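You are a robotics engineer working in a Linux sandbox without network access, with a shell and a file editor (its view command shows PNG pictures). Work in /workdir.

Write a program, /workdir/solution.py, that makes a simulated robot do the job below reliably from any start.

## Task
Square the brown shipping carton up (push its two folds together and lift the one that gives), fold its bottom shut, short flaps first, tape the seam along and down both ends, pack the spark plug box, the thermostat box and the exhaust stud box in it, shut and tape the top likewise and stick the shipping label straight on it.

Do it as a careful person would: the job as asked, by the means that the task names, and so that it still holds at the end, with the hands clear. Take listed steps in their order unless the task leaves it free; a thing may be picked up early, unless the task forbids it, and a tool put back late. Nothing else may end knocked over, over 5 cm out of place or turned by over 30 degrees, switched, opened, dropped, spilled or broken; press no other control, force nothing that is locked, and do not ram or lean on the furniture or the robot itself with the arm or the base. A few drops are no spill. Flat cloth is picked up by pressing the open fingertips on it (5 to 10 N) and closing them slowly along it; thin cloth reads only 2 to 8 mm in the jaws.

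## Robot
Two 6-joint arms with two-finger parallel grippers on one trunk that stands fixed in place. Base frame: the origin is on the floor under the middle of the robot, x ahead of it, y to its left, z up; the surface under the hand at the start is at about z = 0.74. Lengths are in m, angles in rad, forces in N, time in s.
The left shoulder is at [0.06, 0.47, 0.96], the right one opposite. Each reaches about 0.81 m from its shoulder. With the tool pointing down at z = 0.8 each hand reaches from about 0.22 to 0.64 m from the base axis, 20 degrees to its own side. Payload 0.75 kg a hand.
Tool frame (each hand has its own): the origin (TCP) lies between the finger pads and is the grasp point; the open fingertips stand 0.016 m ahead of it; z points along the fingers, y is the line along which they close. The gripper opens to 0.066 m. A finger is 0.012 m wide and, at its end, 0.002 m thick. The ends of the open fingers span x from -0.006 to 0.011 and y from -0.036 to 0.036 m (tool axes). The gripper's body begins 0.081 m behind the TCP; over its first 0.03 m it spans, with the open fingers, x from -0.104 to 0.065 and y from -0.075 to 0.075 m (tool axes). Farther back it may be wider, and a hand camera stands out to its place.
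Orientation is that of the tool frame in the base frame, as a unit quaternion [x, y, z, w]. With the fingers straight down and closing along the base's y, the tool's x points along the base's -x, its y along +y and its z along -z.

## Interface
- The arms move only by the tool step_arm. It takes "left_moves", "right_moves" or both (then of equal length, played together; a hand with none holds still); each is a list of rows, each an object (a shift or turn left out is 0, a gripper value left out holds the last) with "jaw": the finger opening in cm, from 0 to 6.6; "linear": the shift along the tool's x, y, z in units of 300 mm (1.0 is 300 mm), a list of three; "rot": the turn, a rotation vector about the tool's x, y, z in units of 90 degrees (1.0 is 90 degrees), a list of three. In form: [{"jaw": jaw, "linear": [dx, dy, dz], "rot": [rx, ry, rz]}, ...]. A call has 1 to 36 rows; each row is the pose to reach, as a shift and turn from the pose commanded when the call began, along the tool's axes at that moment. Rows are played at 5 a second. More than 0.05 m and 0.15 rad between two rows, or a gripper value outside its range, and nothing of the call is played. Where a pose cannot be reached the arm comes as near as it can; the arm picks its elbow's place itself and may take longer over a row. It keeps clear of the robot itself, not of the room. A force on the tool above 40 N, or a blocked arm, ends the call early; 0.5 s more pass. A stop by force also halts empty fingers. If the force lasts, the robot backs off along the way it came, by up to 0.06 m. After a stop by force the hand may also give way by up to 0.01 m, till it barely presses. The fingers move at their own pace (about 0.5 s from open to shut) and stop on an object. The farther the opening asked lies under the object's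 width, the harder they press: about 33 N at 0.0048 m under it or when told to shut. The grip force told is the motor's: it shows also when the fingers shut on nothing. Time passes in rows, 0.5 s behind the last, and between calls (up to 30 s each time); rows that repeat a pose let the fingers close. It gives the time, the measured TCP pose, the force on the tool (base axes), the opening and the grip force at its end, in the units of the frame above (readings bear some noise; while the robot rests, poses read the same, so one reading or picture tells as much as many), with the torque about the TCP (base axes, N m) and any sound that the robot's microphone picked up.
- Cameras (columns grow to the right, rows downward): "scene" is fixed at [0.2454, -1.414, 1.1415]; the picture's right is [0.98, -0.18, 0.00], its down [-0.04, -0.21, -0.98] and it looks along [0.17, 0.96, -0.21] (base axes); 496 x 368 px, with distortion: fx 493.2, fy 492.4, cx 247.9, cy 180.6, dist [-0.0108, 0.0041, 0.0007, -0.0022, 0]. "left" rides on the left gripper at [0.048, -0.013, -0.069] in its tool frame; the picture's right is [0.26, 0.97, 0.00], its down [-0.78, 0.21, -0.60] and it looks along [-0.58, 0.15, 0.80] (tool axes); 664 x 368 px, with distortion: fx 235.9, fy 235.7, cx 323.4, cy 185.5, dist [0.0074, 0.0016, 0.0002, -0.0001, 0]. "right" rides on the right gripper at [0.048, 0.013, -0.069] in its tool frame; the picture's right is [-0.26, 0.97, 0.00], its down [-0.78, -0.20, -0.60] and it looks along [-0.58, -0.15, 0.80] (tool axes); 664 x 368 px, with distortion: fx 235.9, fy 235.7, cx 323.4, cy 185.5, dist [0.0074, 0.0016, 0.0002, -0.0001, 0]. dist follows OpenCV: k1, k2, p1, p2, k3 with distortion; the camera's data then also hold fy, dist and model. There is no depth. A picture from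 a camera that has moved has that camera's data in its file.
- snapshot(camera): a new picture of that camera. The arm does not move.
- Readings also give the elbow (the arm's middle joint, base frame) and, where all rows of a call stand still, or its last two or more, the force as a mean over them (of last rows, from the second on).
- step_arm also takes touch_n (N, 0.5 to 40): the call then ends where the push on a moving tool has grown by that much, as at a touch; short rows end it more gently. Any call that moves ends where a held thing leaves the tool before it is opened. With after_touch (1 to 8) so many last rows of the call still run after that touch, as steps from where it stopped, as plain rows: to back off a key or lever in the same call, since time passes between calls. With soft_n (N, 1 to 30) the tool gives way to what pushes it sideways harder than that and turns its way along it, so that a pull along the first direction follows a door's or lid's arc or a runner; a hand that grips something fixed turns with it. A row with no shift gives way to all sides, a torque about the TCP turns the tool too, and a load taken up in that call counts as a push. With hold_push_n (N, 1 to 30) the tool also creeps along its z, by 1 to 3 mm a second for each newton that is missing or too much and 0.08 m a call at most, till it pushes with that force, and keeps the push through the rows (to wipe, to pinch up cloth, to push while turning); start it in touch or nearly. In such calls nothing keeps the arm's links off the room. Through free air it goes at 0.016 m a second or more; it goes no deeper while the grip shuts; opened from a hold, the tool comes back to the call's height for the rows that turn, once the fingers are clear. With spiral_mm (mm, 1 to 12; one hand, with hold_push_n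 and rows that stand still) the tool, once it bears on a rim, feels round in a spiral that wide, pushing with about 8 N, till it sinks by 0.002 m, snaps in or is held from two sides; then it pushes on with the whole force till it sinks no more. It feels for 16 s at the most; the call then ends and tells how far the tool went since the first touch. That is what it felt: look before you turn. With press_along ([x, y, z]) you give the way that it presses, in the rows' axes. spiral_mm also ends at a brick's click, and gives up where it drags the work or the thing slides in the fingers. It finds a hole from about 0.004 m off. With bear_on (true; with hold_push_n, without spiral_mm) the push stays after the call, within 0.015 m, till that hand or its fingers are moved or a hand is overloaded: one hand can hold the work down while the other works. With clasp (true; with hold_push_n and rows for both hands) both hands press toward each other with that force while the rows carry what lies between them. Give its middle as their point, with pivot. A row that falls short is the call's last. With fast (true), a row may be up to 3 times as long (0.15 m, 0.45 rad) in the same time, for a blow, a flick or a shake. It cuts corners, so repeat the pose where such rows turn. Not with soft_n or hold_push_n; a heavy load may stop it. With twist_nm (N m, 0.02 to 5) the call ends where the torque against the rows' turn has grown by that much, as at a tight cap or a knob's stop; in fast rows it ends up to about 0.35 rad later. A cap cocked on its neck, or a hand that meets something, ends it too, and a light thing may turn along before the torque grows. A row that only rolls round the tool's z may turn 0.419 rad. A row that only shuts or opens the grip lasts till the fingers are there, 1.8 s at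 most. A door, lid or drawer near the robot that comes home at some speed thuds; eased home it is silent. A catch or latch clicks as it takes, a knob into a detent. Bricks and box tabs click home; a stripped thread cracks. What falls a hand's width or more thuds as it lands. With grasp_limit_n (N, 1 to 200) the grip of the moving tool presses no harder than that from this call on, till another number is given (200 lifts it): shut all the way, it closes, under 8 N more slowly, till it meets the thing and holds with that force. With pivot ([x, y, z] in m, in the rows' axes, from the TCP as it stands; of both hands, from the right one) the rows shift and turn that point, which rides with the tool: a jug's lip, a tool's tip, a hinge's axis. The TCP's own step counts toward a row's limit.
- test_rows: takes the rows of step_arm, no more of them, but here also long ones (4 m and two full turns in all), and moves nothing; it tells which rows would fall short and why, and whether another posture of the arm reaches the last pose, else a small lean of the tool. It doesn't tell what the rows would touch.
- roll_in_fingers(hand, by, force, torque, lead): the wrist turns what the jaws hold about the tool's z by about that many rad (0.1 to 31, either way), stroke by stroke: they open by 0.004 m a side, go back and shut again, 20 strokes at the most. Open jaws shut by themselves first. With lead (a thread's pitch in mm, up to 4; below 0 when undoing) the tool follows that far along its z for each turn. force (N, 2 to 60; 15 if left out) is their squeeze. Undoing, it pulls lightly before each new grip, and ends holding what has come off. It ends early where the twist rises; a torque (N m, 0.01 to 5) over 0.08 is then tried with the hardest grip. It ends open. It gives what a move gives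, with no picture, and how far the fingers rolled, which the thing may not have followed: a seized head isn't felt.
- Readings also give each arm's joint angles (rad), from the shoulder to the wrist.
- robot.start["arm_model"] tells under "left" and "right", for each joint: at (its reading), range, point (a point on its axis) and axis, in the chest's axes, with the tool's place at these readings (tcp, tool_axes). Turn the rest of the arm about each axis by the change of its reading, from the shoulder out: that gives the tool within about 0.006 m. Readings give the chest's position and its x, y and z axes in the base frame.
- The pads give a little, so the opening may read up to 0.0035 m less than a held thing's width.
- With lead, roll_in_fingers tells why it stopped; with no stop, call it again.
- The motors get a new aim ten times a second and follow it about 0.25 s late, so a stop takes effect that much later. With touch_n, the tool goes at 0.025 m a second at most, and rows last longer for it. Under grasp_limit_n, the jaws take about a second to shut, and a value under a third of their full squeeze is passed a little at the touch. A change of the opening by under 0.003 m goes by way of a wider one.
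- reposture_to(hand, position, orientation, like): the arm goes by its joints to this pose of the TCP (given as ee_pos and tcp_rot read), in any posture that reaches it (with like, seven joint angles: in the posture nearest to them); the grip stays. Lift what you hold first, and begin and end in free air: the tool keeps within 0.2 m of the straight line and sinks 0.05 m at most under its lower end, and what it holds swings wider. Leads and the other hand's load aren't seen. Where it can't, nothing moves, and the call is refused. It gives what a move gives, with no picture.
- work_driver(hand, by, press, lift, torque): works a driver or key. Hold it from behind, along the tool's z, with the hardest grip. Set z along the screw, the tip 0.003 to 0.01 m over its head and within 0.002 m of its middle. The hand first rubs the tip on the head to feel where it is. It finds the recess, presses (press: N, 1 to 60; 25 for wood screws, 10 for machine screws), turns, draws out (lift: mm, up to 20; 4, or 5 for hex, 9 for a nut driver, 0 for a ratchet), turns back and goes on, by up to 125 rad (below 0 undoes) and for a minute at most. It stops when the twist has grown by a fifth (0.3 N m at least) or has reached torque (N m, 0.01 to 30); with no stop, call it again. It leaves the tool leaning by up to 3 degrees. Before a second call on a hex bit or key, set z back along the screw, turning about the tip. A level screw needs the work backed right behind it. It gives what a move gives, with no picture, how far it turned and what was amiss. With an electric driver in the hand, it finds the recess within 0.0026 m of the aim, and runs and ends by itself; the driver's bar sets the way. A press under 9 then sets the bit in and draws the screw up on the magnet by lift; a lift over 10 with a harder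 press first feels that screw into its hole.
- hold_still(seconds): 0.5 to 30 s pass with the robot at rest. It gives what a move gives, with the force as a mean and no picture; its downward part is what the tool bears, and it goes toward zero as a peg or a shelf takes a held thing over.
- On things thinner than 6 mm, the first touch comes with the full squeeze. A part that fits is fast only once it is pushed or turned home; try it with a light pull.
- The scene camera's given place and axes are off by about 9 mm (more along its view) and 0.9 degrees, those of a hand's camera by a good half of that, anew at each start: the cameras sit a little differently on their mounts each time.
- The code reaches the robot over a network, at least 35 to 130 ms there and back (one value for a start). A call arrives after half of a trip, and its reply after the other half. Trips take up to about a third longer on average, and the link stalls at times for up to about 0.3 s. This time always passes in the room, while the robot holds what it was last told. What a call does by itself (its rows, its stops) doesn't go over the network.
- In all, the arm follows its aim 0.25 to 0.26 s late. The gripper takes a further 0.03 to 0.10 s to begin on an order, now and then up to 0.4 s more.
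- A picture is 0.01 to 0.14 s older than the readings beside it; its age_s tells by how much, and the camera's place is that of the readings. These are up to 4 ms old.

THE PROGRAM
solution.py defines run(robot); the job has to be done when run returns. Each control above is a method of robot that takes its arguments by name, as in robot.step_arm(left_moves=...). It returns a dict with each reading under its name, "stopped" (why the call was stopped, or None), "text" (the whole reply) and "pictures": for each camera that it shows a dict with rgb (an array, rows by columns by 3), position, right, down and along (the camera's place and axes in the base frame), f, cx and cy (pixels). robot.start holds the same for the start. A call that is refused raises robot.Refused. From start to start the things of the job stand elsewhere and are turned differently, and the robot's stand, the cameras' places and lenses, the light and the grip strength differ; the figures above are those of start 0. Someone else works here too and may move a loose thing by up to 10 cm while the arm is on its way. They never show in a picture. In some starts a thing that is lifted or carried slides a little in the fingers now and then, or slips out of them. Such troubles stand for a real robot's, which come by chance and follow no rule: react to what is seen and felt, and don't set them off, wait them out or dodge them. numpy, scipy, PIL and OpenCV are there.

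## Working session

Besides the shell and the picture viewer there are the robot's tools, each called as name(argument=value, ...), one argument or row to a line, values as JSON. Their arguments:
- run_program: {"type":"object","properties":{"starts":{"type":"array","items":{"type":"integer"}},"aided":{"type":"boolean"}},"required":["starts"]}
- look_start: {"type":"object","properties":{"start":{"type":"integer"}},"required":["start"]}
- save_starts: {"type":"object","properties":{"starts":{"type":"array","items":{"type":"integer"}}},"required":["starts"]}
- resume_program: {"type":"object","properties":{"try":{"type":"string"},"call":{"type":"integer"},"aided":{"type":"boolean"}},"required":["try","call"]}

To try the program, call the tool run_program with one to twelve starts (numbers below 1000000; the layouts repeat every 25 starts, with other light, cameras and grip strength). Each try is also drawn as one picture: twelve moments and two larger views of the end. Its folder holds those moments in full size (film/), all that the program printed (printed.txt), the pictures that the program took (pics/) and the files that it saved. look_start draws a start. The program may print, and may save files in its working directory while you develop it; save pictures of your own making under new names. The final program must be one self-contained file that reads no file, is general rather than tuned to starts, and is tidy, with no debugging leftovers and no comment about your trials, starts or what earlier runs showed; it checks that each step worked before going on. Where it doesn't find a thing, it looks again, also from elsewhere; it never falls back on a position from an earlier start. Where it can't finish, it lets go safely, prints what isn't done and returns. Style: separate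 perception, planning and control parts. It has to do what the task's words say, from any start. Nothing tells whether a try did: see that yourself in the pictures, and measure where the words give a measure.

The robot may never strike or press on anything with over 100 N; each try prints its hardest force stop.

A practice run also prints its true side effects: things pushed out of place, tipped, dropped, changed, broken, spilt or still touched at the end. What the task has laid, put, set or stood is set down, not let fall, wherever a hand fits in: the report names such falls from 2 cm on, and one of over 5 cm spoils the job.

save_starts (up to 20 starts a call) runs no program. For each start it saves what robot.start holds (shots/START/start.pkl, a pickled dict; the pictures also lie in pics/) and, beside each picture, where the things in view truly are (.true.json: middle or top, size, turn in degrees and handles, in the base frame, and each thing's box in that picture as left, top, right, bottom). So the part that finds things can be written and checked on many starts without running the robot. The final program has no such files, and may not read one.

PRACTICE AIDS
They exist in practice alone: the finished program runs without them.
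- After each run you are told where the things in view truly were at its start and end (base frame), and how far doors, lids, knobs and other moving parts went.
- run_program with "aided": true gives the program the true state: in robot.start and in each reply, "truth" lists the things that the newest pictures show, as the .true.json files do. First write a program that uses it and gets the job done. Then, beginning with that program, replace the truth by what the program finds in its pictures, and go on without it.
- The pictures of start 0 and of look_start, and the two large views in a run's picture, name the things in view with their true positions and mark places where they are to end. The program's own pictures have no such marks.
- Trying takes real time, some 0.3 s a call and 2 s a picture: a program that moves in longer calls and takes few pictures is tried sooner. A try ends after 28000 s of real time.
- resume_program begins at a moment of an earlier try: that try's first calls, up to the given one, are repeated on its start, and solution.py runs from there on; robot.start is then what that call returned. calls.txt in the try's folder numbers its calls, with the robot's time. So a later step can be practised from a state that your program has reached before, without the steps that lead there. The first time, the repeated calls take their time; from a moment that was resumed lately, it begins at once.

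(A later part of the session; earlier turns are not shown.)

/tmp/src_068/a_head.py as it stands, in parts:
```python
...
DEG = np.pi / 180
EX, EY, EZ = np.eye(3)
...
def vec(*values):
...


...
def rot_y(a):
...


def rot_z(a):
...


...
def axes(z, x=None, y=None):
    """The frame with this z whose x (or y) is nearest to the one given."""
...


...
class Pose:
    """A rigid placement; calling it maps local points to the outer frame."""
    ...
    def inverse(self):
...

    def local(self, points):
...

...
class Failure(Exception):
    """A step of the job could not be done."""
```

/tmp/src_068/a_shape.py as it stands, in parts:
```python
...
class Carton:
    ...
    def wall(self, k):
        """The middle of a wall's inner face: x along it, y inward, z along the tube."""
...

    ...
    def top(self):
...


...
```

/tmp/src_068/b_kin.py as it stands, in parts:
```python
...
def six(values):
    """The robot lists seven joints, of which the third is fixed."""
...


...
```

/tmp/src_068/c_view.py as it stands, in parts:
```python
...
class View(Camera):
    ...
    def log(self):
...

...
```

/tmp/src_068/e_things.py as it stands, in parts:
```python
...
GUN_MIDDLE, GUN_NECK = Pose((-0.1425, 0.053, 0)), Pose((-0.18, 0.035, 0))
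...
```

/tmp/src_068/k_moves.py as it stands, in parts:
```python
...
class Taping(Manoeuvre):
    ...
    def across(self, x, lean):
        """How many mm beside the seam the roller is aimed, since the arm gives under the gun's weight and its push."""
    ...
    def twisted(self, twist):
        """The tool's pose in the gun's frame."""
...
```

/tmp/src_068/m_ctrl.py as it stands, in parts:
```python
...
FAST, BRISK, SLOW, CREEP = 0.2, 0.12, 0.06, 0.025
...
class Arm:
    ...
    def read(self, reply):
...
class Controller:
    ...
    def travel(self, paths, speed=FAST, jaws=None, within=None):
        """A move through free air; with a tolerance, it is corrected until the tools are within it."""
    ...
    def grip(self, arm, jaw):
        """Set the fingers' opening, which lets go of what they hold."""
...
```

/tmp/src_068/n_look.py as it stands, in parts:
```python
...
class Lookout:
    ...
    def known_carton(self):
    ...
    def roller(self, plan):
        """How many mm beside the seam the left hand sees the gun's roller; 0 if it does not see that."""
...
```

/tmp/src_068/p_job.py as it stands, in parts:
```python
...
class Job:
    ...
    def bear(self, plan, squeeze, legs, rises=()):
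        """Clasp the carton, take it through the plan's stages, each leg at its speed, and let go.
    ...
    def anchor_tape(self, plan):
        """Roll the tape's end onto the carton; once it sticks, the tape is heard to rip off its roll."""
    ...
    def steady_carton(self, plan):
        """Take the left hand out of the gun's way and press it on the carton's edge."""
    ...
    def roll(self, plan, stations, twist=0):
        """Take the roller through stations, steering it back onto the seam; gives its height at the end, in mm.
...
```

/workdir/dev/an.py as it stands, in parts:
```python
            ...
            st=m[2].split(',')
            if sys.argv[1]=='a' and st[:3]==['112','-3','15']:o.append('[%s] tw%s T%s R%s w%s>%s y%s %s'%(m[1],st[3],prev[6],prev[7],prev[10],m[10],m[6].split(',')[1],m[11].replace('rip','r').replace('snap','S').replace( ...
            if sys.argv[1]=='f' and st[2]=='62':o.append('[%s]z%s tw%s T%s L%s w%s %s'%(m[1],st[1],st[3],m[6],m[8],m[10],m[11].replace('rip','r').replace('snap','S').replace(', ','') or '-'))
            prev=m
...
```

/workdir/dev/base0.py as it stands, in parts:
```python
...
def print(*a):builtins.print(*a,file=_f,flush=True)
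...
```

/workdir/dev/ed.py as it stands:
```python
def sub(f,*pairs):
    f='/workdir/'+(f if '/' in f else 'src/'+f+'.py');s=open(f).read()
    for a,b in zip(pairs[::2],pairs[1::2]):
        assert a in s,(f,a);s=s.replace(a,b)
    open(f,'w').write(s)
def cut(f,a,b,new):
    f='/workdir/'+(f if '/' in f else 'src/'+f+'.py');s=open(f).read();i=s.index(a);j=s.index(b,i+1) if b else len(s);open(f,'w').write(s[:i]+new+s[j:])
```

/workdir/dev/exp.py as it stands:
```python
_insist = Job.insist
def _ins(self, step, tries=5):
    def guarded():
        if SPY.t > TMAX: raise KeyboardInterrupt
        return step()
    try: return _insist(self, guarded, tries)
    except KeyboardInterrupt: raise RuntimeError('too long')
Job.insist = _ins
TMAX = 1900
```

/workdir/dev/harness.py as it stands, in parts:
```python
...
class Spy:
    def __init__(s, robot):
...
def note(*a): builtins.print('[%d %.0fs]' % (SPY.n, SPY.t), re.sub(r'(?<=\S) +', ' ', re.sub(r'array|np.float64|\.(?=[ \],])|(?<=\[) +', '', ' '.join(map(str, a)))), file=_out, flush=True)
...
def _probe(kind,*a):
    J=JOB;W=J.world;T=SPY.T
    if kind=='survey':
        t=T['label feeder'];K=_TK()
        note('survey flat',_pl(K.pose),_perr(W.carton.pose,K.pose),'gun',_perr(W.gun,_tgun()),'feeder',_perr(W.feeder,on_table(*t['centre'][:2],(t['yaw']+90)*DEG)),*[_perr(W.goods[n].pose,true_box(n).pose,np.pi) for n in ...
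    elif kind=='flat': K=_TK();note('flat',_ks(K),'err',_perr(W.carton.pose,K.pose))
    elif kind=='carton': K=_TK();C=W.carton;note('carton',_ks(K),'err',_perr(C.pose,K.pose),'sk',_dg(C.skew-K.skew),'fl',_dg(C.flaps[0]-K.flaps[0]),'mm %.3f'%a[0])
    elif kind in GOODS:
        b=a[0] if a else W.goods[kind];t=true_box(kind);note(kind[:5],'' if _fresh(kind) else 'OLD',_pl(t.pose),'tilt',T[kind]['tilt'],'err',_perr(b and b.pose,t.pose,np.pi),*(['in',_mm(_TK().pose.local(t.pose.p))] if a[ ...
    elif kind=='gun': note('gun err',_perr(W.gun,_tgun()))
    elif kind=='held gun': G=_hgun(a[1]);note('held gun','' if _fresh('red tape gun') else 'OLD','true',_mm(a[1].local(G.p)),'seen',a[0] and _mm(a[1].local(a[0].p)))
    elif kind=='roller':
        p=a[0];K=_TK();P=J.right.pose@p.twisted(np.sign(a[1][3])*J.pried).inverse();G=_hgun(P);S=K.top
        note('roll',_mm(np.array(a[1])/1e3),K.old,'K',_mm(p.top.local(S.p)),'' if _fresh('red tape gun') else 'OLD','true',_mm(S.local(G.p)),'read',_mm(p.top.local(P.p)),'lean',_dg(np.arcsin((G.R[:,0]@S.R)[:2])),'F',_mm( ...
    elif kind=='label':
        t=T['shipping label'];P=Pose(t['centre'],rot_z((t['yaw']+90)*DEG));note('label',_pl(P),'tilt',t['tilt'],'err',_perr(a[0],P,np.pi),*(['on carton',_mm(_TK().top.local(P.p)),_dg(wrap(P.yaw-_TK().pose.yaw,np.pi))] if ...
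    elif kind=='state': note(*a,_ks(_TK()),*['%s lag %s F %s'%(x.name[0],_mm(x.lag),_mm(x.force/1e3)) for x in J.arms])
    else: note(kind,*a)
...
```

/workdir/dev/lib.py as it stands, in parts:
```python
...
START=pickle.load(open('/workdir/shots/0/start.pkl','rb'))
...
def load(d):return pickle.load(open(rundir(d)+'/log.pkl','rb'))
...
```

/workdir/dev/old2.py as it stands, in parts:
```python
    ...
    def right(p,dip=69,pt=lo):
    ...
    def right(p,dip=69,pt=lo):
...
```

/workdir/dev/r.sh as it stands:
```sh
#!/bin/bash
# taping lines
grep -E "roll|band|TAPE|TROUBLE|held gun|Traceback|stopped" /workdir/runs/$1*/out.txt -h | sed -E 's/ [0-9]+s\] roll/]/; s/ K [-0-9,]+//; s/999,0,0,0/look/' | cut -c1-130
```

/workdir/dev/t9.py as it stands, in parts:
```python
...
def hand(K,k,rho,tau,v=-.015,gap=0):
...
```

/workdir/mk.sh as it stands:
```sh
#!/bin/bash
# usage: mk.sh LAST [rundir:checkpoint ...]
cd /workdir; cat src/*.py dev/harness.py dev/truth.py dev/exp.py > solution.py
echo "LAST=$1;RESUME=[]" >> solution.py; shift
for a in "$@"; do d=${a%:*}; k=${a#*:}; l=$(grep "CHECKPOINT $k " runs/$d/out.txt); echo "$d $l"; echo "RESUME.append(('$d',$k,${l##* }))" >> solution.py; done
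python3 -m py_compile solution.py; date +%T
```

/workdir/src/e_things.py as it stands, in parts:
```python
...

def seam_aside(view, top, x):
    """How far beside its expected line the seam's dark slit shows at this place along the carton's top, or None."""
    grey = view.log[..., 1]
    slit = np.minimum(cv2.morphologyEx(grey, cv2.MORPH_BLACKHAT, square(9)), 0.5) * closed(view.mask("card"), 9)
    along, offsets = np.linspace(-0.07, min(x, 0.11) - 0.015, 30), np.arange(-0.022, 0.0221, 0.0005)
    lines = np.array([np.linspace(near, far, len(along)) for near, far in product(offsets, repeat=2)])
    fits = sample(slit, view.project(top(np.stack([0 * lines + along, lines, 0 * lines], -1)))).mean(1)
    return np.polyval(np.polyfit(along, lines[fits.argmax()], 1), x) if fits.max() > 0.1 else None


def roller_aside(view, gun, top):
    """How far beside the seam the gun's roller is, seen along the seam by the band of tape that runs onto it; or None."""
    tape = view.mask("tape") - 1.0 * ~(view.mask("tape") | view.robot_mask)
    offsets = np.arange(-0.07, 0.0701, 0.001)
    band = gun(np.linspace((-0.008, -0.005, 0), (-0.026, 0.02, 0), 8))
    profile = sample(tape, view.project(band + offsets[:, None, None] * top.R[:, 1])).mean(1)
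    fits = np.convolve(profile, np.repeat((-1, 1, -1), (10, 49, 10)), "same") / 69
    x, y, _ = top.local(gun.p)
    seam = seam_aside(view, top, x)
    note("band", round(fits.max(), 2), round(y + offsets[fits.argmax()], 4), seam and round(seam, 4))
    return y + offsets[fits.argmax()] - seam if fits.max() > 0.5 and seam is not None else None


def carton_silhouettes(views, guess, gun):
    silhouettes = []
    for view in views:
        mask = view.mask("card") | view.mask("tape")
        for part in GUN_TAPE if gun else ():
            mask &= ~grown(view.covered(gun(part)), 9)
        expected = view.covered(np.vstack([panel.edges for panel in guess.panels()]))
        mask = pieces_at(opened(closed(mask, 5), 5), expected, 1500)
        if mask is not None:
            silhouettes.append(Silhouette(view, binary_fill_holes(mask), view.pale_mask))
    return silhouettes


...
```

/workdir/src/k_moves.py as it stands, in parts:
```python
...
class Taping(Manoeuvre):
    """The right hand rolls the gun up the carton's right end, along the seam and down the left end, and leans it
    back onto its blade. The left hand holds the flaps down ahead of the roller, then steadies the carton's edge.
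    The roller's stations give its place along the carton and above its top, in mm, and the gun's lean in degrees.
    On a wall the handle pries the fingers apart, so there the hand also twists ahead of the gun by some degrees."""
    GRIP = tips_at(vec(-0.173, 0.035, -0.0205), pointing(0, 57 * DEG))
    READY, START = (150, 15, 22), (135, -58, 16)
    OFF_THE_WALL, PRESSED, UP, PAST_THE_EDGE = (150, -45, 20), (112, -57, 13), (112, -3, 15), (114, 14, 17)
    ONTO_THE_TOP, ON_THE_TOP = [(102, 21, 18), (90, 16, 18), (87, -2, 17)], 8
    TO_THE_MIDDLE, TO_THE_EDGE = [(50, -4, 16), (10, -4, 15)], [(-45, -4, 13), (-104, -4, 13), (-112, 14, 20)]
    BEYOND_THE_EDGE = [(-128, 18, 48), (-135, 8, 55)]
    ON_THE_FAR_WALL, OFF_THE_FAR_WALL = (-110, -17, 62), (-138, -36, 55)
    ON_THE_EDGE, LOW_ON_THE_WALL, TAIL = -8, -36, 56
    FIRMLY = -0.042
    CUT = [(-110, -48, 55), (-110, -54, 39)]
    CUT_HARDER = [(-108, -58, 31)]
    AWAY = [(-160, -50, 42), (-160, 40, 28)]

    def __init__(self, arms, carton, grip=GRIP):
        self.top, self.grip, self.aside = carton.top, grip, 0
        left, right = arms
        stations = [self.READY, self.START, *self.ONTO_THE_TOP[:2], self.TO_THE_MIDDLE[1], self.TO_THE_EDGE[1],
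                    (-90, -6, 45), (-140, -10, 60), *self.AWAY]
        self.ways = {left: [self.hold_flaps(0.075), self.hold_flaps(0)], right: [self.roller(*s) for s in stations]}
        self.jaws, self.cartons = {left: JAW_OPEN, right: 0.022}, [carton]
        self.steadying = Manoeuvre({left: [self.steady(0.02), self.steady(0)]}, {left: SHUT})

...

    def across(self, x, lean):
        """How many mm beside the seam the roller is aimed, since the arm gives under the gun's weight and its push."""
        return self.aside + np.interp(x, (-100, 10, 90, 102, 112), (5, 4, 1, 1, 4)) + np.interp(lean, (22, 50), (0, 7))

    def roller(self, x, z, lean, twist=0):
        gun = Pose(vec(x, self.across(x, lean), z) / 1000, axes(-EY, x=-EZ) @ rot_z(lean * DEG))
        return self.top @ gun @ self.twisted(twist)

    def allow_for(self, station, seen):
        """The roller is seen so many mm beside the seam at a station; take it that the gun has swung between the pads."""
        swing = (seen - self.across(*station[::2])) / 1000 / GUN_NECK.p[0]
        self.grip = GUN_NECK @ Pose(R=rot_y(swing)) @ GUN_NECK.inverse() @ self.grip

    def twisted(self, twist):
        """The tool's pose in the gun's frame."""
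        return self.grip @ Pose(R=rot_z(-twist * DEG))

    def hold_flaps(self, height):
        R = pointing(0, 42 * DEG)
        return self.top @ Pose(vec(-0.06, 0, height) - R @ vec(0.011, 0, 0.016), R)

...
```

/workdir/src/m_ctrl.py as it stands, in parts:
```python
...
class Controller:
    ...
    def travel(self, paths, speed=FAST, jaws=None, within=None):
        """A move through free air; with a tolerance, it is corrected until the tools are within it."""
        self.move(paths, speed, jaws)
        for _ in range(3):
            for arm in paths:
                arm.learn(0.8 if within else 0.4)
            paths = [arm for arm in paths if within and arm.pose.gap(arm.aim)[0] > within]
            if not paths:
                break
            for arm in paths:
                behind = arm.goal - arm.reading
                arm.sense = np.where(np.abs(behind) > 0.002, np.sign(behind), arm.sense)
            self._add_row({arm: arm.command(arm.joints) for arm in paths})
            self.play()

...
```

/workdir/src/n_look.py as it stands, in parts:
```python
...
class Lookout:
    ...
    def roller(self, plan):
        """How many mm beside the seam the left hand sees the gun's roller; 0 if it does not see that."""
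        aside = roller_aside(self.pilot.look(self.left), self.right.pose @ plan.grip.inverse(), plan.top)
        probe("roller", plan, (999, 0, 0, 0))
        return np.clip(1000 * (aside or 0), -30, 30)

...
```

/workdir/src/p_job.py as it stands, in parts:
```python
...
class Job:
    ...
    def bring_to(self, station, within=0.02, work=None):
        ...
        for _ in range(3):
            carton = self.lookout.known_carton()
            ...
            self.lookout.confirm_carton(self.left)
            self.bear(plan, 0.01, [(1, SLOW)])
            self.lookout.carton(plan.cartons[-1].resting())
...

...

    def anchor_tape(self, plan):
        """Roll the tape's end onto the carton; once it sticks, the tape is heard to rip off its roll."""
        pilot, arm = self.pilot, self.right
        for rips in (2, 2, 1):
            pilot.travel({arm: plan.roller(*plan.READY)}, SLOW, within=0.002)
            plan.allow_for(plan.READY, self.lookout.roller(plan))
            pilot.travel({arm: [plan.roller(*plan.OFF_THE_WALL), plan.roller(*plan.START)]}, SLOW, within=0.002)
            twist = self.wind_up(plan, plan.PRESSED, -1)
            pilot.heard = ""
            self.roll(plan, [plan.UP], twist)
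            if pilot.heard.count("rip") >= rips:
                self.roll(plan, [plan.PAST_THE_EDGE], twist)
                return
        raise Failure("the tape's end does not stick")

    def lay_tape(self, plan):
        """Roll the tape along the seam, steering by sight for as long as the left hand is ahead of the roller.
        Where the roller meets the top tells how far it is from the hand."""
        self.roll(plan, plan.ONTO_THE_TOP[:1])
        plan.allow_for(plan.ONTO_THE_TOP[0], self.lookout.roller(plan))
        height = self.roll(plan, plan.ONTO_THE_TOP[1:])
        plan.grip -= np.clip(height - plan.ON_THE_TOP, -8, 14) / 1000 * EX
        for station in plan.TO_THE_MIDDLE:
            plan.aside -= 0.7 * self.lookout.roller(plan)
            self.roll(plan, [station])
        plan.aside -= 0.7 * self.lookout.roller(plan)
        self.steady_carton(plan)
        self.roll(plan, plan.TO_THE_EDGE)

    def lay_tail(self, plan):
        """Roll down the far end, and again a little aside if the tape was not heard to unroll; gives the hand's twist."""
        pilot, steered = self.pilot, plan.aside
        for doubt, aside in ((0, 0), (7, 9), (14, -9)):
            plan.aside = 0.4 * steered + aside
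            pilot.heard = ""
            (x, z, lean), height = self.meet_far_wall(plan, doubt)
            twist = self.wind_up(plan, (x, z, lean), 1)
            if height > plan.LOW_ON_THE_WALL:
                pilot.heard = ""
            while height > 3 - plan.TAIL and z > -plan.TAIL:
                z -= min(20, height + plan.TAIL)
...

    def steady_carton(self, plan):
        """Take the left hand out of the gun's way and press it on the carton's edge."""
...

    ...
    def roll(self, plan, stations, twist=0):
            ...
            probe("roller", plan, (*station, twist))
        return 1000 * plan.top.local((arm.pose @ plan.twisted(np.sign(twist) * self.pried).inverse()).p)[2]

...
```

```bash
cd /workdir; cat > /tmp/e1.py <<'E'
exec(open('/workdir/dev/ed.py').read())
cut('e_things','def seam_aside','def roller_aside','')
cut('e_things','    x, y, _ = top.local(gun.p)\n','def carton_silhouettes','''    note("band", round(fits.max(), 2), round(top.local(gun.p)[1] + offsets[fits.argmax()], 4))
    return top.local(gun.p)[1] + offsets[fits.argmax()] if fits.max() > 0.5 else None


''')
cut('k_moves','    READY, START = (150, 15, 22)','    def __init__(self, arms, carton, grip=GRIP)','''    READY, START = (150, 15, 22), (135, -58, 16)
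    OFF_THE_WALL, PRESSED, UP, PAST_THE_EDGE = (150, -45, 20), (112, -57, 13), (109, -3, 15), (114, 14, 17)
    ONTO_THE_TOP, ON_THE_TOP = [(102, 21, 18), (90, 16, 18), (86, -2, 17)], 8
    TO_THE_MIDDLE, TO_THE_EDGE = [(50, -4, 16), (10, -4, 15)], [(-45, -4, 13), (-104, -4, 13), (-112, 14, 20)]
    BEYOND_THE_EDGE = [(-130, 18, 48), (-140, 8, 58)]
    ON_THE_FAR_WALL = (-105, -9, 69)
    ON_THE_EDGE, LOW_ON_THE_WALL, TAIL = -8, -38, 60
    FIRMLY = -0.042
    CUT = [(-110, -48, 55), (-110, -54, 39)]
    CUT_HARDER = [(-108, -58, 31)]
    AWAY = [(-160, -50, 42), (-160, 40, 28)]

''')
sub('k_moves','self.top, self.grip, self.aside = carton.top, grip, 0','self.top, self.grip, self.swing = carton.top, grip, 0')
cut('k_moves','    def across(self, x, lean)','    def hold_flaps','''    def roller(self, x, z, lean, twist=0):
        """The tool's pose for a station. It allows for how the arm gives under its push and under the gun's weight."""
        gun = Pose(vec(x, np.interp(x, (-130, 10, 90), (6, 3, 0)), z) / 1000, axes(-EY, x=-EZ) @ rot_z(lean * DEG))
        return self.top @ gun @ self.hold(twist, np.interp(lean, (22, 50), (0, -9)))

    def hold(self, twist=0, swing=0):
        """The tool's pose in the gun's frame; a swing of the gun between the pads is given in mm at the roller."""
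        swung = GUN_NECK @ Pose(R=rot_y((self.swing + swing) / 1000 / GUN_NECK.p[0])) @ GUN_NECK.inverse()
        return swung @ self.grip @ Pose(R=rot_z(-twist * DEG))

''')
sub('n_look','self.right.pose @ plan.grip.inverse(), plan.top)','self.right.pose @ plan.hold().inverse(), plan.top)')
cut('p_job','    def anchor_tape','    def steady_carton','''    def anchor_tape(self, plan):
        """Roll the tape's end onto the carton; once it sticks, the tape is heard to rip off its roll."""
        pilot, arm = self.pilot, self.right
        for more, rips in ((0, 2), (3, 2), (5, 1), (6, 1)):
            pilot.travel({arm: plan.roller(*plan.READY)}, SLOW, within=0.002)
            plan.swing += self.lookout.roller(plan)
            pilot.travel({arm: [plan.roller(*plan.OFF_THE_WALL), plan.roller(*plan.START)]}, SLOW, within=0.002)
            self.roll(plan, [plan.PRESSED], twist := -self.wall_twist - more)
            pilot.heard = ""
            self.roll(plan, [plan.UP], twist)
            if pilot.heard.count("rip") >= rips:
                self.roll(plan, [plan.PAST_THE_EDGE], twist)
                return
        raise Failure("the tape's end does not stick")

    def lay_tape(self, plan):
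        """Roll the tape along the seam, steering by sight for as long as the left hand is ahead of the roller.
        Where the roller meets the top tells how far it is from the hand."""
        self.roll(plan, plan.ONTO_THE_TOP[:1], twist := -self.pried)
        plan.swing += self.lookout.roller(plan)
        height = self.roll(plan, plan.ONTO_THE_TOP[1:], twist)
        plan.grip -= np.clip(height - plan.ON_THE_TOP, -8, 14) / 1000 * EX
        for station in plan.TO_THE_MIDDLE:
            plan.swing += 0.7 * self.lookout.roller(plan)
            self.roll(plan, [station], twist)
        plan.swing += 0.7 * self.lookout.roller(plan)
        self.steady_carton(plan)
        self.roll(plan, plan.TO_THE_EDGE, twist)

    def lay_tail(self, plan):
        """Roll down the far end; if the tape is not heard to unroll, again more firmly and a little aside.
        Gives the hand's twist."""
        pilot, twist = self.pilot, 2 + self.wall_twist / 2
        sag = plan.BEYOND_THE_EDGE[-1][1] - self.roll(plan, plan.BEYOND_THE_EDGE)
        for firmer, aside in ((0, 0), (6, -8), (10, 16)):
            plan.swing += aside
            pilot.heard = ""
            x, z, lean = plan.ON_THE_FAR_WALL + vec(firmer, 0.6 * sag - 2.2 * twist + firmer, 0)
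            z, height = self.meet_far_wall(plan, x, z, lean, twist)
            if height > plan.LOW_ON_THE_WALL:
                pilot.heard = ""
            while height > 3 - plan.TAIL and z > -20 - plan.TAIL:
                z -= min(20, height + plan.TAIL)
                height = self.roll(plan, [(x + 2, z, lean)], twist)
            if "rip" in pilot.heard:
                break
        return twist

    def meet_far_wall(self, plan, x, z, lean, twist):
        """Press the roller on the far wall, lower down if it hangs on the edge; gives the height sent and the height had."""
        off = plan.BEYOND_THE_EDGE[-1][0] - twist / 2
        height = self.roll(plan, [(off, z, lean - 5), (x, z, lean)], twist)
        if height > plan.ON_THE_EDGE:
            z -= 14
            height = self.roll(plan, [(off - 15, z + 20, lean - 12), (off - 15, z, lean - 12), (x, z, lean)], twist)
        return z, height

    @property
    def wall_twist(self):
        """The twist that presses the roller on a wall. The fingers resist more as they are pried apart,
        so a weak grip has to be pried farther."""
        return np.interp(self.right.grip_force, (20, 26, 33), (20, 12, 8))

    @property
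    def pried(self):
        """By how many degrees the gun has turned between the fingers."""
        return 5700 * (self.right.opening - self.right.held_width)

''')
sub('p_job','plan.twisted(np.sign(twist) * self.pried)','plan.hold(np.sign(twist) * self.pried)',
 '''        for _ in range(3):
            carton = self.lookout.known_carton()
            shift, turn = station_of''','''        for firmer in (0, 0.005, 0.009):
            carton = self.lookout.known_carton()
            shift, turn = station_of''',
 'self.bear(plan, 0.01, [(1, SLOW)])','self.bear(plan, 0.016 - 0.002 * len(self.world.goods) + firmer, [(1, SLOW)])')
sub('dev/harness.py','p.twisted(','p.hold(')
sub('dev/an.py',"st[:3]==['112','-3','15']","st[1:3]==['-3','15']","st[2]=='62'","int(st[2]) in (62,69)")
E
python3 /tmp/e1.py; grep -n "twisted\|allow_for\|\.aside\|wind_up\|OFF_THE_FAR" src/* dev/dry1.py dev/harness.py dev/truth.py; ./mk.sh 5 068_start37:4 068_start40:4 068_start36:4; sed -n 1,60p dev/dry1.py
```

```text
src/k_moves.py:280:        """The pose for a station; short of it if that would stretch the arm, less twisted if the wrist is at its limit."""
068_start37 [177 353s] CHECKPOINT 4 353.4
068_start40 [199 399s] CHECKPOINT 4 399.4
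068_start36 [191 394s] CHECKPOINT 4 394.1
10:06:17
exec(open('/workdir/dev/lib.py').read())
import traceback
def probe(*a):pass
def where(): return '<'.join('%s:%d'%(f.name,f.lineno) for f in traceback.extract_tb(sys.exc_info()[2])[:0:-1])
def job(s):
    global note
    out=[];note=lambda *a:out.append(' '.join(map(str,a))) if a[0]!='TAPE' else 0
    W=pickle.load(open('/workdir/worlds/%d.pkl'%s,'rb'))
    class Fake:
        Refused=RuntimeError;start=START;t=0;n=0;p=0;hops=0
        def step_arm(s,**k):
            r={k:v for k,v in START.items() if 'reach' not in k};s.t+=.6+.2*len(k.get('left_moves',[]));s.n+=1;r['stopped']=None;r['heard']='snap rip';r['left_wrist_force']=[0,0,18]
            for a in J.arms:
                r[a.name+'_joint angles']=list(np.insert(a.goal,2,0));w=0;tip=a.aim(FINGERTIP)
                r[a.name+'_ee_pos']=a.aim.p;r[a.name+'_tcp_rot']=Rotation.from_matrix(a.aim.R).as_quat()
                for b in J.world.goods.values():
                    if b.distance(tip)<0:w=b.size[0]
                if J.world.gun and GUN.at(J.world.gun).distance(tip)<.01:w=.022
                if a.jaw==0 and 0<a.opening<.06 and not w and getattr(a,'held',0):w=a.opening
                if a.jaw==0 and not w and J.world.carton and J.world.carton.panels()[6].distance(tip)<.03 and not J.world.carton.upright:w=.003
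                a.held=w if a.jaw==0 else 0
                r[a.name+'_gripper_width']=max(a.jaw,w)
            return r
        def reposture_to(s,**k):s.hops+=1;s.t+=2;return s.step_arm()
    R=Fake();J=Job(R);L=J.lookout;w=J.world
    def look(arm):J.pilot.play();R.p+=1
    J.pilot.look=look
    def survey():w.__dict__.update({k:v for k,v in W.__dict__.items()});L.calibration=Calibration([]);L.calibration.places.append(vec(*W.flat.p[:2],W.flat.yaw));L.calibration.relocate=lambda v:True
    L.survey=survey
    G=globals();G['track_carton']=lambda v,g,gun,t:(g[0],0);G['carton_has_moved']=lambda *a:False;G['gun_lies_at']=G['shows_in_carton']=lambda *a:True;G['track_gun']=lambda v,e:e;G['measure_tape']=lambda *a:[.06,.06]
    G['find_goods']=lambda name,views,table,floor=0:w.goods.get(name) if not floor else Block(w.carton.pose,GOODS[name][1]);G['find_gun']=lambda v,table:w.gun;G['find_feeder']=lambda v,table:w.feeder;G['find_label']=lambda v,expected,m:expected
    G['roller_aside']=lambda *a:0
    def clasp(plan,sq):
        J.pilot.move({a:plan.clasp(a,0,.012) for a in J.arms});J.pilot.move({a:plan.clasp(a,0,-.004) for a in J.arms});return -.004
    J.pilot.clasp=clasp
    exec(open('/workdir/dev/dry_patch.py').read(),{**G,**locals()})
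    t0=time.time();ts=[]
    try:
        for k,(what,step) in enumerate(J.steps()):J.insist(step,1);ts.append(round(R.t))
    except Exception as e:out.append('END %d %s %r'%(k,where(),e))
    if not J.manoeuvres:return str((s,out))
    out.insert(0,'merit %.1f %s'%(min(m.merit(w.furniture) for m in J.manoeuvres),' '.join(perr(p,Pose())[:-2] for p in(J.squaring_station,J.folding_station,J.taping_station,w.carton.pose))))
    return '%d: %s calls %d pics %d hops %d cpu %d %s'%(s,ts[-1],R.n,R.p,R.hops,time.time()-t0,' '.join(out[:1]+out[1:][-1:]))
print(*pmap(job,list(map(int,sys.argv[1:])) or sorted(int(f[:-4]) for f in os.listdir('/workdir/worlds'))),sep='\n')
```

resume_program(
  try="068_start37",
  call=177,
  aided=true,
)

```text
start 37: the program ran to its end; ended at 559 s after 95 calls; force stops 0; side effects: none; picture: runs/069_start37/film.png
truly, at the start (base frame, m): brown shipping carton middle [0.342, -0.15, 0.742], turned -61.0 degrees; spark plug box middle [0.563, 0.021, 0.76], turned 14.0 degrees; brown shipping carton inside top [0.303, -0.171, 0.818], turned -61.0 degrees; thermostat box middle [0.469, 0.193, 0.76], turned -84.0 degrees; exhaust stud box middle [0.414, 0.056, 0.755], turned 167.0 degrees; shipping label middle [0.552, 0.159, 0.815], turned -88.0 degrees; brown shipping carton back wall middle [0.414, -0.281, 0.751], turned to 178.0 degrees (shut 90.0, open 0.0); brown shipping carton back bottom flap middle [0.336, -0.324, 0.751], turned to 0.0 degrees (shut 90.0, open 0.0); brown shipping carton left wall middle [0.325, -0.119, 0.748], turned to 2.0 degrees (shut 90.0, open 0.0); brown shipping carton front bottom flap middle [0.264, -0.192, 0.742], turned to 0.0 degrees (shut 90.0, open 0.0); brown shipping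 carton right wall middle [0.431, -0.312, 0.744], turned to 2.0 degrees (shut 90.0, open 0.0); brown shipping carton left bottom flap middle [0.25, -0.16, 0.748], turned to 0.0 degrees (shut 90.0, open 0.0); brown shipping carton back top flap middle [0.492, -0.238, 0.751], turned to 0.0 degrees (shut 90.0, open 0.0); brown shipping carton right bottom flap middle [0.357, -0.353, 0.744], turned to -0.0 degrees (shut 90.0, open 0.0); brown shipping carton left top flap middle [0.399, -0.078, 0.748], turned to 0.0 degrees (shut 90.0, open 0.0); brown shipping carton front top flap middle [0.42, -0.107, 0.742], turned to 0.0 degrees (shut 90.0, open 0.0)
truly, at the end (base frame, m): brown shipping carton middle [0.294, -0.224, 0.866], turned -60.0 degrees; spark plug box middle [0.489, 0.389, 0.76], turned 89.0 degrees; brown shipping carton inside top [0.36, -0.186, 0.911], turned -60.0 degrees; thermostat box middle [0.248, 0.378, 0.76], turned 90.0 degrees; exhaust stud box middle [0.369, 0.393, 0.755], turned 90.0 degrees; shipping label middle [0.552, 0.159, 0.815], turned -88.0 degrees; brown shipping carton left bottom flap middle [0.324, -0.124, 0.913], turned to 90.7 degrees (shut 90.0, open 0.0); brown shipping carton right bottom flap middle [0.399, -0.251, 0.913], turned to 90.5 degrees (shut 90.0, open 0.0); brown shipping carton left wall middle [0.306, -0.091, 0.866], turned to 88.4 degrees (shut 90.0, open 0.0); brown shipping carton right wall middle [0.417, -0.284, 0.866], turned to 88.4 degrees (shut 90.0, open 0.0); brown shipping carton front bottom flap middle [0.327, -0.205, 0.917], turned to 90.2 degrees (shut 90.0, open 0.0); brown shipping carton back bottom flap middle [0.396, -0.17, 0.917], turned to 90.3 degrees (shut 90.0, open 0.0); brown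 shipping carton left top flap middle [0.306, -0.09, 0.782], turned to -0.4 degrees (shut 90.0, open 0.0); brown shipping carton right top flap middle [0.417, -0.284, 0.782], turned to 0.4 degrees (shut 90.0, open 0.0); brown shipping carton back wall middle [0.429, -0.151, 0.866], turned to 91.6 degrees (shut 90.0, open 0.0); brown shipping carton front top flap middle [0.294, -0.224, 0.778], turned to 0.4 degrees (shut 90.0, open 0.0)
truly, parts that move: brown shipping carton back wall turns from 90 (shut) to 0 (open) degrees: 178 at the start, 45.3 to 178 on the way, 91.6 at the end; brown shipping carton back bottom flap turns from 90 (shut) to 0 (open) degrees: 0 at the start, -12.6 to 90.4 on the way, 90.3 at the end; brown shipping carton left wall turns from 90 (shut) to 0 (open) degrees: 2 at the start, 2 to 134.7 on the way, 88.4 at the end; brown shipping carton front bottom flap turns from 90 (shut) to 0 (open) degrees: 0 at the start, -1.5 to 90.4 on the way, 90.2 at the end; brown shipping carton right wall turns from 90 (shut) to 0 (open) degrees: 2 at the start, 2 to 134.7 on the way, 88.4 at the end; brown shipping carton left bottom flap turns from 90 (shut) to 0 (open) degrees: 0 at the start, 0 to 150.7 on the way, 90.7 at the end; brown shipping carton back top flap turns from 90 (shut) to 0 (open) degrees: 0 at the start, 0 to 2.1 on the way, 0.7 at the end; brown shipping carton right bottom flap turns from 90 (shut) to 0 (open) degrees: -0 at the start, -0 to 150.3 on the way, 90.5 at the end
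ok 5
```

```bash
cd /workdir; ls runs | tail -2; dev/r.sh 069 | head -60
```

```text
068_start42
069_start37
[210 408s] held gun true 5,-1,-14 seen 4,0,-20
[220 420s] band 0.78 -0.0025
[220] look true 150,-3,17 read 151,-1,16 lean 22,0 F 3,3,-13 w21.9 
[223] 112,-57,13,-16 true 125,-5,-57 read 126,-2,-55 lean 15,0 F 3,1,-11 w24.6 
[224] 109,-3,15,-16 true 120,-2,1 read 124,1,2 lean 16,1 F 4,1,-12 w24.8 rip, rip
[225] 114,14,17,-16 true 74,5,14 read 71,9,17 lean 5,1 F 2,-1,-14 w21.9 
[226] 102,21,18,0 true 106,-4,19 read 101,0,21 lean 19,0 F 6,-11,-13 w21.9 
[227 438s] band 0.7 -0.0015
[227] look true 106,-4,19 read 101,0,21 lean 19,0 F 6,-11,-13 w21.9 
[228] 90,16,18,0 true 96,-4,12 read 89,-3,13 lean 19,0 F 1,2,2 w21.9 
[229] 86,-2,17,0 true 94,-1,8 read 91,8,9 lean 19,0 F -5,8,18 w21.9 
[230 442s] band 0.78 -0.0013
[230] look true 94,-1,8 read 91,8,8 lean 19,0 F -5,8,18 w21.9 
[231] 50,-4,16,0 true 61,-2,9 read 56,6,9 lean 19,0 F 6,-6,0 w21.9 rip
[232 444s] band 0.64 -0.0006
[232] look true 61,-2,9 read 56,6,9 lean 19,0 F 6,-6,0 w21.9 
[233] 10,-4,15,0 true 19,-1,8 read 15,8,8 lean 17,0 F 7,-9,-2 w21.9 rip
[234 447s] band 0.7 0.0011
[234] look true 19,-1,8 read 15,8,8 lean 17,0 F 7,-9,-2 w21.9 
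[238] -45,-4,13,0 true -35,-2,9 read -40,9,8 lean 15,-1 F 9,-6,-1 w21.9 rip, rip
[239] -104,-4,13,0 true -95,1,8 read -99,11,8 lean 15,0 F 10,-7,-1 w21.9 rip, rip
[240] -112,14,20,0 true -115,-8,12 read -116,1,11 lean 19,-2 F 14,-10,-12 w21.9 rip
[241] -130,18,48,0 true -135,5,11 read -136,11,12 lean 46,1 F 20,-10,-9 w21.9 
[242] -140,8,58,0 true -144,3,0 read -145,13,-1 lean 56,1 F 24,-11,-8 w21.9 
[243] -145,-26,64,10 true -132,3,-12 read -133,12,-12 lean 70,2 F 25,-12,-5 w21.9 
[244] -105,-26,69,10 true -90,2,8 read -92,13,8 lean 75,2 F -23,10,-5 w21.9 
[245] -160,-20,57,10 true -145,3,-5 read -145,12,-6 lean 64,2 F 25,-12,-7 w21.9 
[246] -160,-40,57,10 true -141,-1,-26 read -142,10,-27 lean 65,1 F -6,4,1 w21.9 
[247] -105,-40,69,10 true -125,-2,-56 read -133,19,-63 lean 60,-1 F -1,-1,0 w25.5 rip
[248] -110,-48,55,10 true -128,3,-58 read -135,22,-61 lean 47,-1 F -22,11,-6 w25.5 
[249] -110,-54,39,10 true -131,-3,-58 read -139,15,-60 lean 32,-2 F -20,11,-4 w25.3 
[250] -108,-58,31,10 true -140,-1,-54 read -146,15,-54 lean 22,-1 F -20,10,0 w25.3 
[251] -110,-48,55,10 true -127,3,-66 read -132,18,-69 lean 48,0 F 18,-9,-5 w25.1 
[252] -110,-54,39,10 true -129,1,-58 read -138,14,-59 lean 33,0 F -22,10,-4 w25.1 snap
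[253] -160,-50,42,0 true -190,-4,-70 read -163,12,-55 lean 32,-1 F 20,-11,-7 w23.2 
[271 558s] TAPE [0.06 0.063]
```

```bash
cd /workdir; cat > /tmp/e2.py <<'E'
exec(open('/workdir/dev/ed.py').read())
sub('k_moves','''    ON_THE_FAR_WALL = (-105, -9, 69)
    ON_THE_EDGE, LOW_ON_THE_WALL, TAIL = -8, -38, 60
''','''    OFF_THE_FAR_WALL, ON_THE_FAR_WALL = (-140, -34, 64), (-108, -34, 69)
    ON_THE_EDGE, BELOW_THE_EDGE, LOW_ON_THE_WALL, TAIL = -8, -24, -40, -60
''')
cut('p_job','    def lay_tail','    @property\n    def wall_twist','''    def lay_tail(self, plan):
        """Roll down the far end; if the tape is not heard to unroll, again more firmly and a little aside.
        Gives the hand's twist."""
        pilot, twist = self.pilot, 2 + self.wall_twist / 2
        x, _, lean = plan.ON_THE_FAR_WALL
        self.roll(plan, plan.BEYOND_THE_EDGE)
        for firmer, aside in ((0, 0), (7, -8), (11, 16)):
            plan.swing += aside
            pilot.heard = ""
            z, height = self.meet_far_wall(plan, twist, firmer)
            if height > plan.LOW_ON_THE_WALL:
                pilot.heard = ""
            for step in (6, 20, 20, 15):
                z -= np.clip(height - plan.TAIL, 0, step)
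                height = self.roll(plan, [(x + firmer, z, lean)], twist)
                if height < plan.TAIL + 4:
                    break
            if "rip" in pilot.heard:
                break
        return twist

    def meet_far_wall(self, plan, twist, firmer):
        """Set the roller on the far wall below its edge; gives the height that it was sent to and the one that it has."""
        (off, z, off_lean), (x, _, lean) = plan.OFF_THE_FAR_WALL, plan.ON_THE_FAR_WALL
        for wider in (0, 14):
            z += plan.BELOW_THE_EDGE - wider - self.roll(plan, [(off - twist / 2 - wider, z, off_lean - wider / 2)], twist)
            height = self.roll(plan, [(x + firmer - 1.3 * twist, z, lean)], twist)
            if height < plan.ON_THE_EDGE:
                break
        return z, height

''')
E
python3 /tmp/e2.py; ./mk.sh 5 068_start37:4
```

```text
068_start37 [177 353s] CHECKPOINT 4 353.4
10:22:14
```

resume_program(
  try="068_start37",
  call=177,
  aided=true,
)

```text
start 37: the program ran to its end; ended at 547 s after 94 calls; force stops 0; side effects: none; picture: runs/070_start37/film.png
truly, at the start (base frame, m): brown shipping carton middle [0.342, -0.15, 0.742], turned -61.0 degrees; spark plug box middle [0.563, 0.021, 0.76], turned 14.0 degrees; brown shipping carton inside top [0.303, -0.171, 0.818], turned -61.0 degrees; thermostat box middle [0.469, 0.193, 0.76], turned -84.0 degrees; exhaust stud box middle [0.414, 0.056, 0.755], turned 167.0 degrees; shipping label middle [0.552, 0.159, 0.815], turned -88.0 degrees; brown shipping carton back wall middle [0.414, -0.281, 0.751], turned to 178.0 degrees (shut 90.0, open 0.0); brown shipping carton back bottom flap middle [0.336, -0.324, 0.751], turned to 0.0 degrees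 (shut 90.0, open 0.0); brown shipping carton left wall middle [0.325, -0.119, 0.748], turned to 2.0 degrees (shut 90.0, open 0.0); brown shipping carton front bottom flap middle [0.264, -0.192, 0.742], turned to 0.0 degrees (shut 90.0, open 0.0); brown shipping carton right wall middle [0.431, -0.312, 0.744], turned to 2.0 degrees (shut 90.0, open 0.0); brown shipping carton left bottom flap middle [0.25, -0.16, 0.748], turned to 0.0 degrees (shut 90.0, open 0.0); brown shipping carton back top flap middle [0.492, -0.238, 0.751], turned to 0.0 degrees (shut 90.0, open 0.0); brown shipping carton right bottom flap middle [0.357, -0.353, 0.744], turned to -0.0 degrees (shut 90.0, open 0.0); brown shipping carton left top flap middle [0.399, -0.078, 0.748], turned to 0.0 degrees (shut 90.0, open 0.0); brown shipping carton front top flap middle [0.42, -0.107, 0.742], turned to 0.0 degrees (shut 90.0, open 0.0)
truly, at the end (base frame, m): brown shipping carton middle [0.311, -0.239, 0.866], turned -55.0 degrees; spark plug box middle [0.489, 0.389, 0.76], turned 89.0 degrees; brown shipping carton inside top [0.374, -0.195, 0.911], turned -55.0 degrees; thermostat box middle [0.248, 0.378, 0.76], turned 90.0 degrees; exhaust stud box middle [0.369, 0.393, 0.755], turned 90.0 degrees; shipping label middle [0.552, 0.159, 0.815], turned -88.0 degrees; brown shipping carton left bottom flap middle [0.332, -0.137, 0.913], turned to 90.6 degrees (shut 90.0, open 0.0); brown shipping carton right bottom flap middle [0.418, -0.257, 0.913], turned to 90.5 degrees (shut 90.0, open 0.0); brown shipping carton left wall middle [0.311, -0.105, 0.866], turned to 88.4 degrees (shut 90.0, open 0.0); brown shipping carton right wall middle [0.44, -0.288, 0.866], turned to 88.4 degrees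 (shut 90.0, open 0.0); brown shipping carton front bottom flap middle [0.343, -0.217, 0.917], turned to 90.2 degrees (shut 90.0, open 0.0); brown shipping carton back bottom flap middle [0.408, -0.176, 0.917], turned to 90.3 degrees (shut 90.0, open 0.0); brown shipping carton left top flap middle [0.311, -0.105, 0.782], turned to -0.4 degrees (shut 90.0, open 0.0); brown shipping carton right top flap middle [0.439, -0.288, 0.782], turned to 0.4 degrees (shut 90.0, open 0.0); brown shipping carton back wall middle [0.439, -0.154, 0.866], turned to 91.6 degrees (shut 90.0, open 0.0); red tape gun middle [0.422, -0.531, 0.769], turned 10.0 degrees
truly, parts that move: brown shipping carton back wall turns from 90 (shut) to 0 (open) degrees: 178 at the start, 91.2 to 178 on the way, 91.6 at the end; brown shipping carton back bottom flap turns from 90 (shut) to 0 (open) degrees: 0 at the start, 0 to 90.4 on the way, 90.3 at the end; brown shipping carton left wall turns from 90 (shut) to 0 (open) degrees: 2 at the start, 2 to 88.8 on the way, 88.4 at the end; brown shipping carton front bottom flap turns from 90 (shut) to 0 (open) degrees: 0 at the start, 0 to 90.4 on the way, 90.2 at the end; brown shipping carton right wall turns from 90 (shut) to 0 (open) degrees: 2 at the start, 2 to 88.8 on the way, 88.4 at the end; brown shipping carton left bottom flap turns from 90 (shut) to 0 (open) degrees: 0 at the start, 0 to 90.8 on the way, 90.6 at the end; brown shipping carton back top flap turns from 90 (shut) to 0 (open) degrees: 0 at the start, 0 to 1.7 on the way, 1.5 at the end; brown shipping carton right bottom flap turns from 90 (shut) to 0 (open) degrees: -0 at the start, -0 to 90.7 on the way, 90.5 at the end
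ok 5
```

```bash
cd /workdir; dev/r.sh 070 | grep -v band | head -60
```

```text
[211 409s] held gun true 5,0,-16 seen 4,0,-21
[221] look true 148,-2,15 read 150,0,14 lean 21,-1 F 3,2,-13 w21.9 
[224] 112,-57,13,-15 true 125,-5,-58 read 127,-4,-56 lean 15,0 F 4,1,-14 w24.6 
[225] 109,-3,15,-15 true 124,-3,-2 read 127,-1,1 lean 17,0 F 5,2,-13 w24.8 rip, rip
[226] 114,14,17,-15 true 83,12,11 read 79,6,14 lean 8,3 F 2,-1,-13 w22.3 rip
[227] 102,21,18,-2 true 105,5,17 read 99,0,19 lean 19,2 F 5,-12,-13 w22.3 
[228] look true 105,7,17 read 93,1,19 lean 19,2 F 5,-12,-13 w22.3 
[229] 90,16,18,-2 true 91,-1,12 read 88,-2,15 lean 18,1 F 4,-10,-11 w22.3 
[230] 86,-2,17,-2 true 92,2,8 read 88,8,10 lean 18,0 F -4,9,17 w22.3 
[231] look true 92,3,8 read 83,9,7 lean 18,1 F -4,9,17 w22.3 
[232] 50,-4,16,-2 true 61,0,8 read 58,5,8 lean 18,0 F 8,-8,-1 w22.3 rip
[233] look true 61,2,8 read 52,6,7 lean 18,1 F 8,-8,-1 w22.3 
[234] 10,-4,15,-2 true 21,2,8 read 19,7,8 lean 17,0 F 7,-8,-1 w22.3 rip
[235] look true 20,3,8 read 13,8,8 lean 17,1 F 7,-8,-1 w22.3 
[239] -45,-4,13,-2 true -37,1,9 read -39,10,8 lean 14,0 F 8,-7,1 w22.3 rip, rip
[240] -104,-4,13,-2 true -95,3,9 read -99,11,8 lean 14,0 F 11,-8,1 w22.3 rip, rip
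[241] -112,14,20,-2 true -114,-10,11 read -118,-1,9 lean 19,-3 F 14,-10,-12 w22.1 
[242] -130,18,48,0 true -129,3,13 read -136,11,9 lean 48,0 F 20,-11,-10 w22.1 
[243] -140,8,58,0 true -139,0,2 read -144,11,-3 lean 58,0 F 24,-12,-8 w22.1 
[244] -145,-34,64,10 true -130,1,-17 read -135,9,-25 lean 72,1 F 27,-12,-5 w22.1 
[245] -121,-33,69,10 true -109,4,9 read -116,14,-2 lean 76,2 F -26,12,-3 w22.1 
[246] -159,-33,57,10 true -140,4,0 read -147,13,-7 lean 64,2 F 0,0,-13 w22.1 
[247] -121,-64,69,10 true -126,-6,-55 read -124,9,-62 lean 73,-2 F -2,-2,1 w22.5 rip
[248] -108,-64,69,10 true -127,-3,-45 read -117,14,-50 lean 71,-4 F -30,11,-9 w22.5 
[249] -108,-74,69,10 true -126,-2,-64 read -115,15,-70 lean 73,-4 F -8,-1,1 w22.5 
[250] -110,-48,55,10 true -126,0,-30 read -119,15,-39 lean 58,-4 F -27,12,-6 w22.8 rip
[251] -110,-54,39,10 true -127,-1,-38 read -121,13,-42 lean 42,-3 F -24,13,-3 w22.8 snap
[252] -160,-50,42,0 true -180,0,-57 read -162,14,-56 lean 40,-6 F 20,-12,-6 w22.5 
[270 545s] TAPE [0.06 0.066]
```

```bash
cd /workdir; cat > /tmp/jl.py <<'E'
exec(open('/workdir/dev/lib.py').read())
for d,a,b in (('070_start37',238,252),('069_start37',241,248),('068_start36',255,263),('068_start41',474,482)):
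    L=pickle.load(open('runs/%s/log.pkl'%d,'rb'));print(d)
    for e in L:
        if a<=e['n']<=b and e['kind']=='step_arm':
            q=six(e['state']['right_joint angles']);aim=e['aim']['right']-e['errors']['right'][:6]
            print(e['n'],np.round(aim/DEG).astype(int),'lag mrad',np.round((aim-q)*1e3).astype(int))
E
OMP_NUM_THREADS=1 python3 /tmp/jl.py; grep -E "^\[2(4[3-9]|5)" runs/070_start37/out.txt | cut -c1-60
```

```text
070_start37
238 [ 57 -14 110 139 -49  42] lag mrad [ 3 14 15  4 -1 35]
239 [ 64  -9 106 137 -53  49] lag mrad [ 3 16  9 15 -3 24]
240 [ 72  -2  98 135 -59  55] lag mrad [ 5 16  6 15 -6 23]
241 [ 78   3  89 131 -69  52] lag mrad [ -1   0  -5 -22  -2   5]
242 [ 90  29  66 115 -89  40] lag mrad [  0  -5   3 -28  -3 -11]
243 [ 92  40  56 110 -94  34] lag mrad [  0  -5  -1 -30  -4 -10]
244 [ 94  48  54 108 -95  25] lag mrad [ -1  -9   6 -28  -1  -6]
245 [ 93  47  60 106 -95  26] lag mrad [ -3  34   9 -16  -8   9]
246 [ 93  45  54 111 -93  28] lag mrad [ -1  33 -10 -11  -8  -2]
247 [ 93  50  61 106 -94  30] lag mrad [-15  -2   0 -26 -14 -29]
248 [ 92  47  66 106 -93  32] lag mrad [-20  31   7 -27 -16 -30]
249 [ 92  49  66 106 -92  33] lag mrad [-21   2   0 -21 -21 -27]
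250 [ 90  34  74 111 -86  38] lag mrad [-18  23   5 -20 -11 -35]
251 [ 85  21  86 117 -76  46] lag mrad [-21  27   5 -12 -17 -36]
252 [ 90  32  69 118 -83  50] lag mrad [ -1  -3  -4 -16  -6   4]
069_start37
241 [ 90  27  69 113 -86  43] lag mrad [ -2  -8  12 -22   0  -3]
242 [ 92  38  61 108 -91  37] lag mrad [ -1  -2   0 -24  -9 -13]
243 [ 94  46  57 106 -93  27] lag mrad [  0  -1  -4 -20 -10 -17]
244 [ 92  42  69 104 -91  30] lag mrad [  2  29  -1 -10  -6  20]
245 [ 93  42  57 109 -91  29] lag mrad [  0  -8   2 -13  -6  -4]
246 [ 93  43  59 109 -90  32] lag mrad [  0  -6 -10 -15  -4  -3]
247 [ 92  43  70 103 -91  32] lag mrad [ -8  29 -10 -16 -14 -41]
248 [ 90  33  78 108 -84  41] lag mrad [-1 17  0 -7 -5 -2]
068_start36
255 [ 79   2  92 126 -65  53] lag mrad [  0   0   1 -21  -5   9]
256 [ 89  29  65 113 -86  38] lag mrad [  1  -6   6 -29  -5   4]
257 [ 91  37  59 110 -90  35] lag mrad [  2  -5   4 -29  -9   5]
258 [ 92  39  62 108 -90  37] lag mrad [  0  -2  -3 -25  -7   3]
259 [ 91  39  65 107 -89  37] lag mrad [ -6  24   7 -27 -10 -13]
260 [ 91  39  65 107 -89  32] lag mrad [ -9  -8   9 -25 -11 -26]
261 [ 91  40  67 107 -88  35] lag mrad [ -9  -8   7 -26  -6 -11]
262 [ 91  41  68 107 -88  37] lag mrad [ -9  -6   7 -27  -9 -11]
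263 [ 90  41  61 110 -87  40] lag mrad [ -1  20   8 -26   0   8]
068_start41
474 [  80    4  106  -65   55 -109] lag mrad [  3   1   0 -24   1  10]
475 [  90   31   79  -71   78 -126] lag mrad [  2  -4   7 -46  -2  13]
476 [  92   39   71  -73   82 -130] lag mrad [  2  -4   4 -46  -2  14]
477 [  92   43   72  -75   83 -129] lag mrad [ -1  -5   4 -45   0  22]
478 [  92   43   74  -76   83 -129] lag mrad [-16  -7  -1 -42   3 -12]
479 [  91   43   74  -76   83 -135] lag mrad [-16  -6  14 -43   2 -26]
480 [  91   45   74  -77   82 -132] lag mrad [-15  -2   5 -43   6  -6]
481 [  91   46   74  -77   82 -131] lag mrad [-15  -1   2 -42   6  -8]
482 [  90   40   81  -75   77 -125] lag mrad [-14   1   3 -29   1   6]
[243 477s] roll -140,8,58,0 K 0,-1,-1 true -139,0,2 read -14
[244 481s] roll -145,-34,64,10 K 0,-1,-1 true -130,1,-17 rea
[245 483s] roll -121,-33,69,10 K 1,-1,-1 true -109,4,9 read 
[246 487s] roll -159,-33,57,10 K 1,-1,-1 true -140,4,0 read 
[247 491s] roll -121,-64,69,10 K 6,2,-1 true -126,-6,-55 rea
[248 492s] roll -108,-64,69,10 K 13,5,-1 true -127,-3,-45 re
[249 493s] roll -108,-74,69,10 K 16,5,-1 true -126,-2,-64 re
[250 497s] roll -110,-48,55,10 K 16,6,-1 true -126,0,-30 rea
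[251 502s] !! heard snap
[251 502s] roll -110,-54,39,10 K 16,6,-1 true -127,-1,-38 re
[252 505s] roll -160,-50,42,0 K 16,6,-1 true -180,0,-57 read
[258 529s] gun down [0.003 -0.003 0.003] (375,-197,866 -55) 
```

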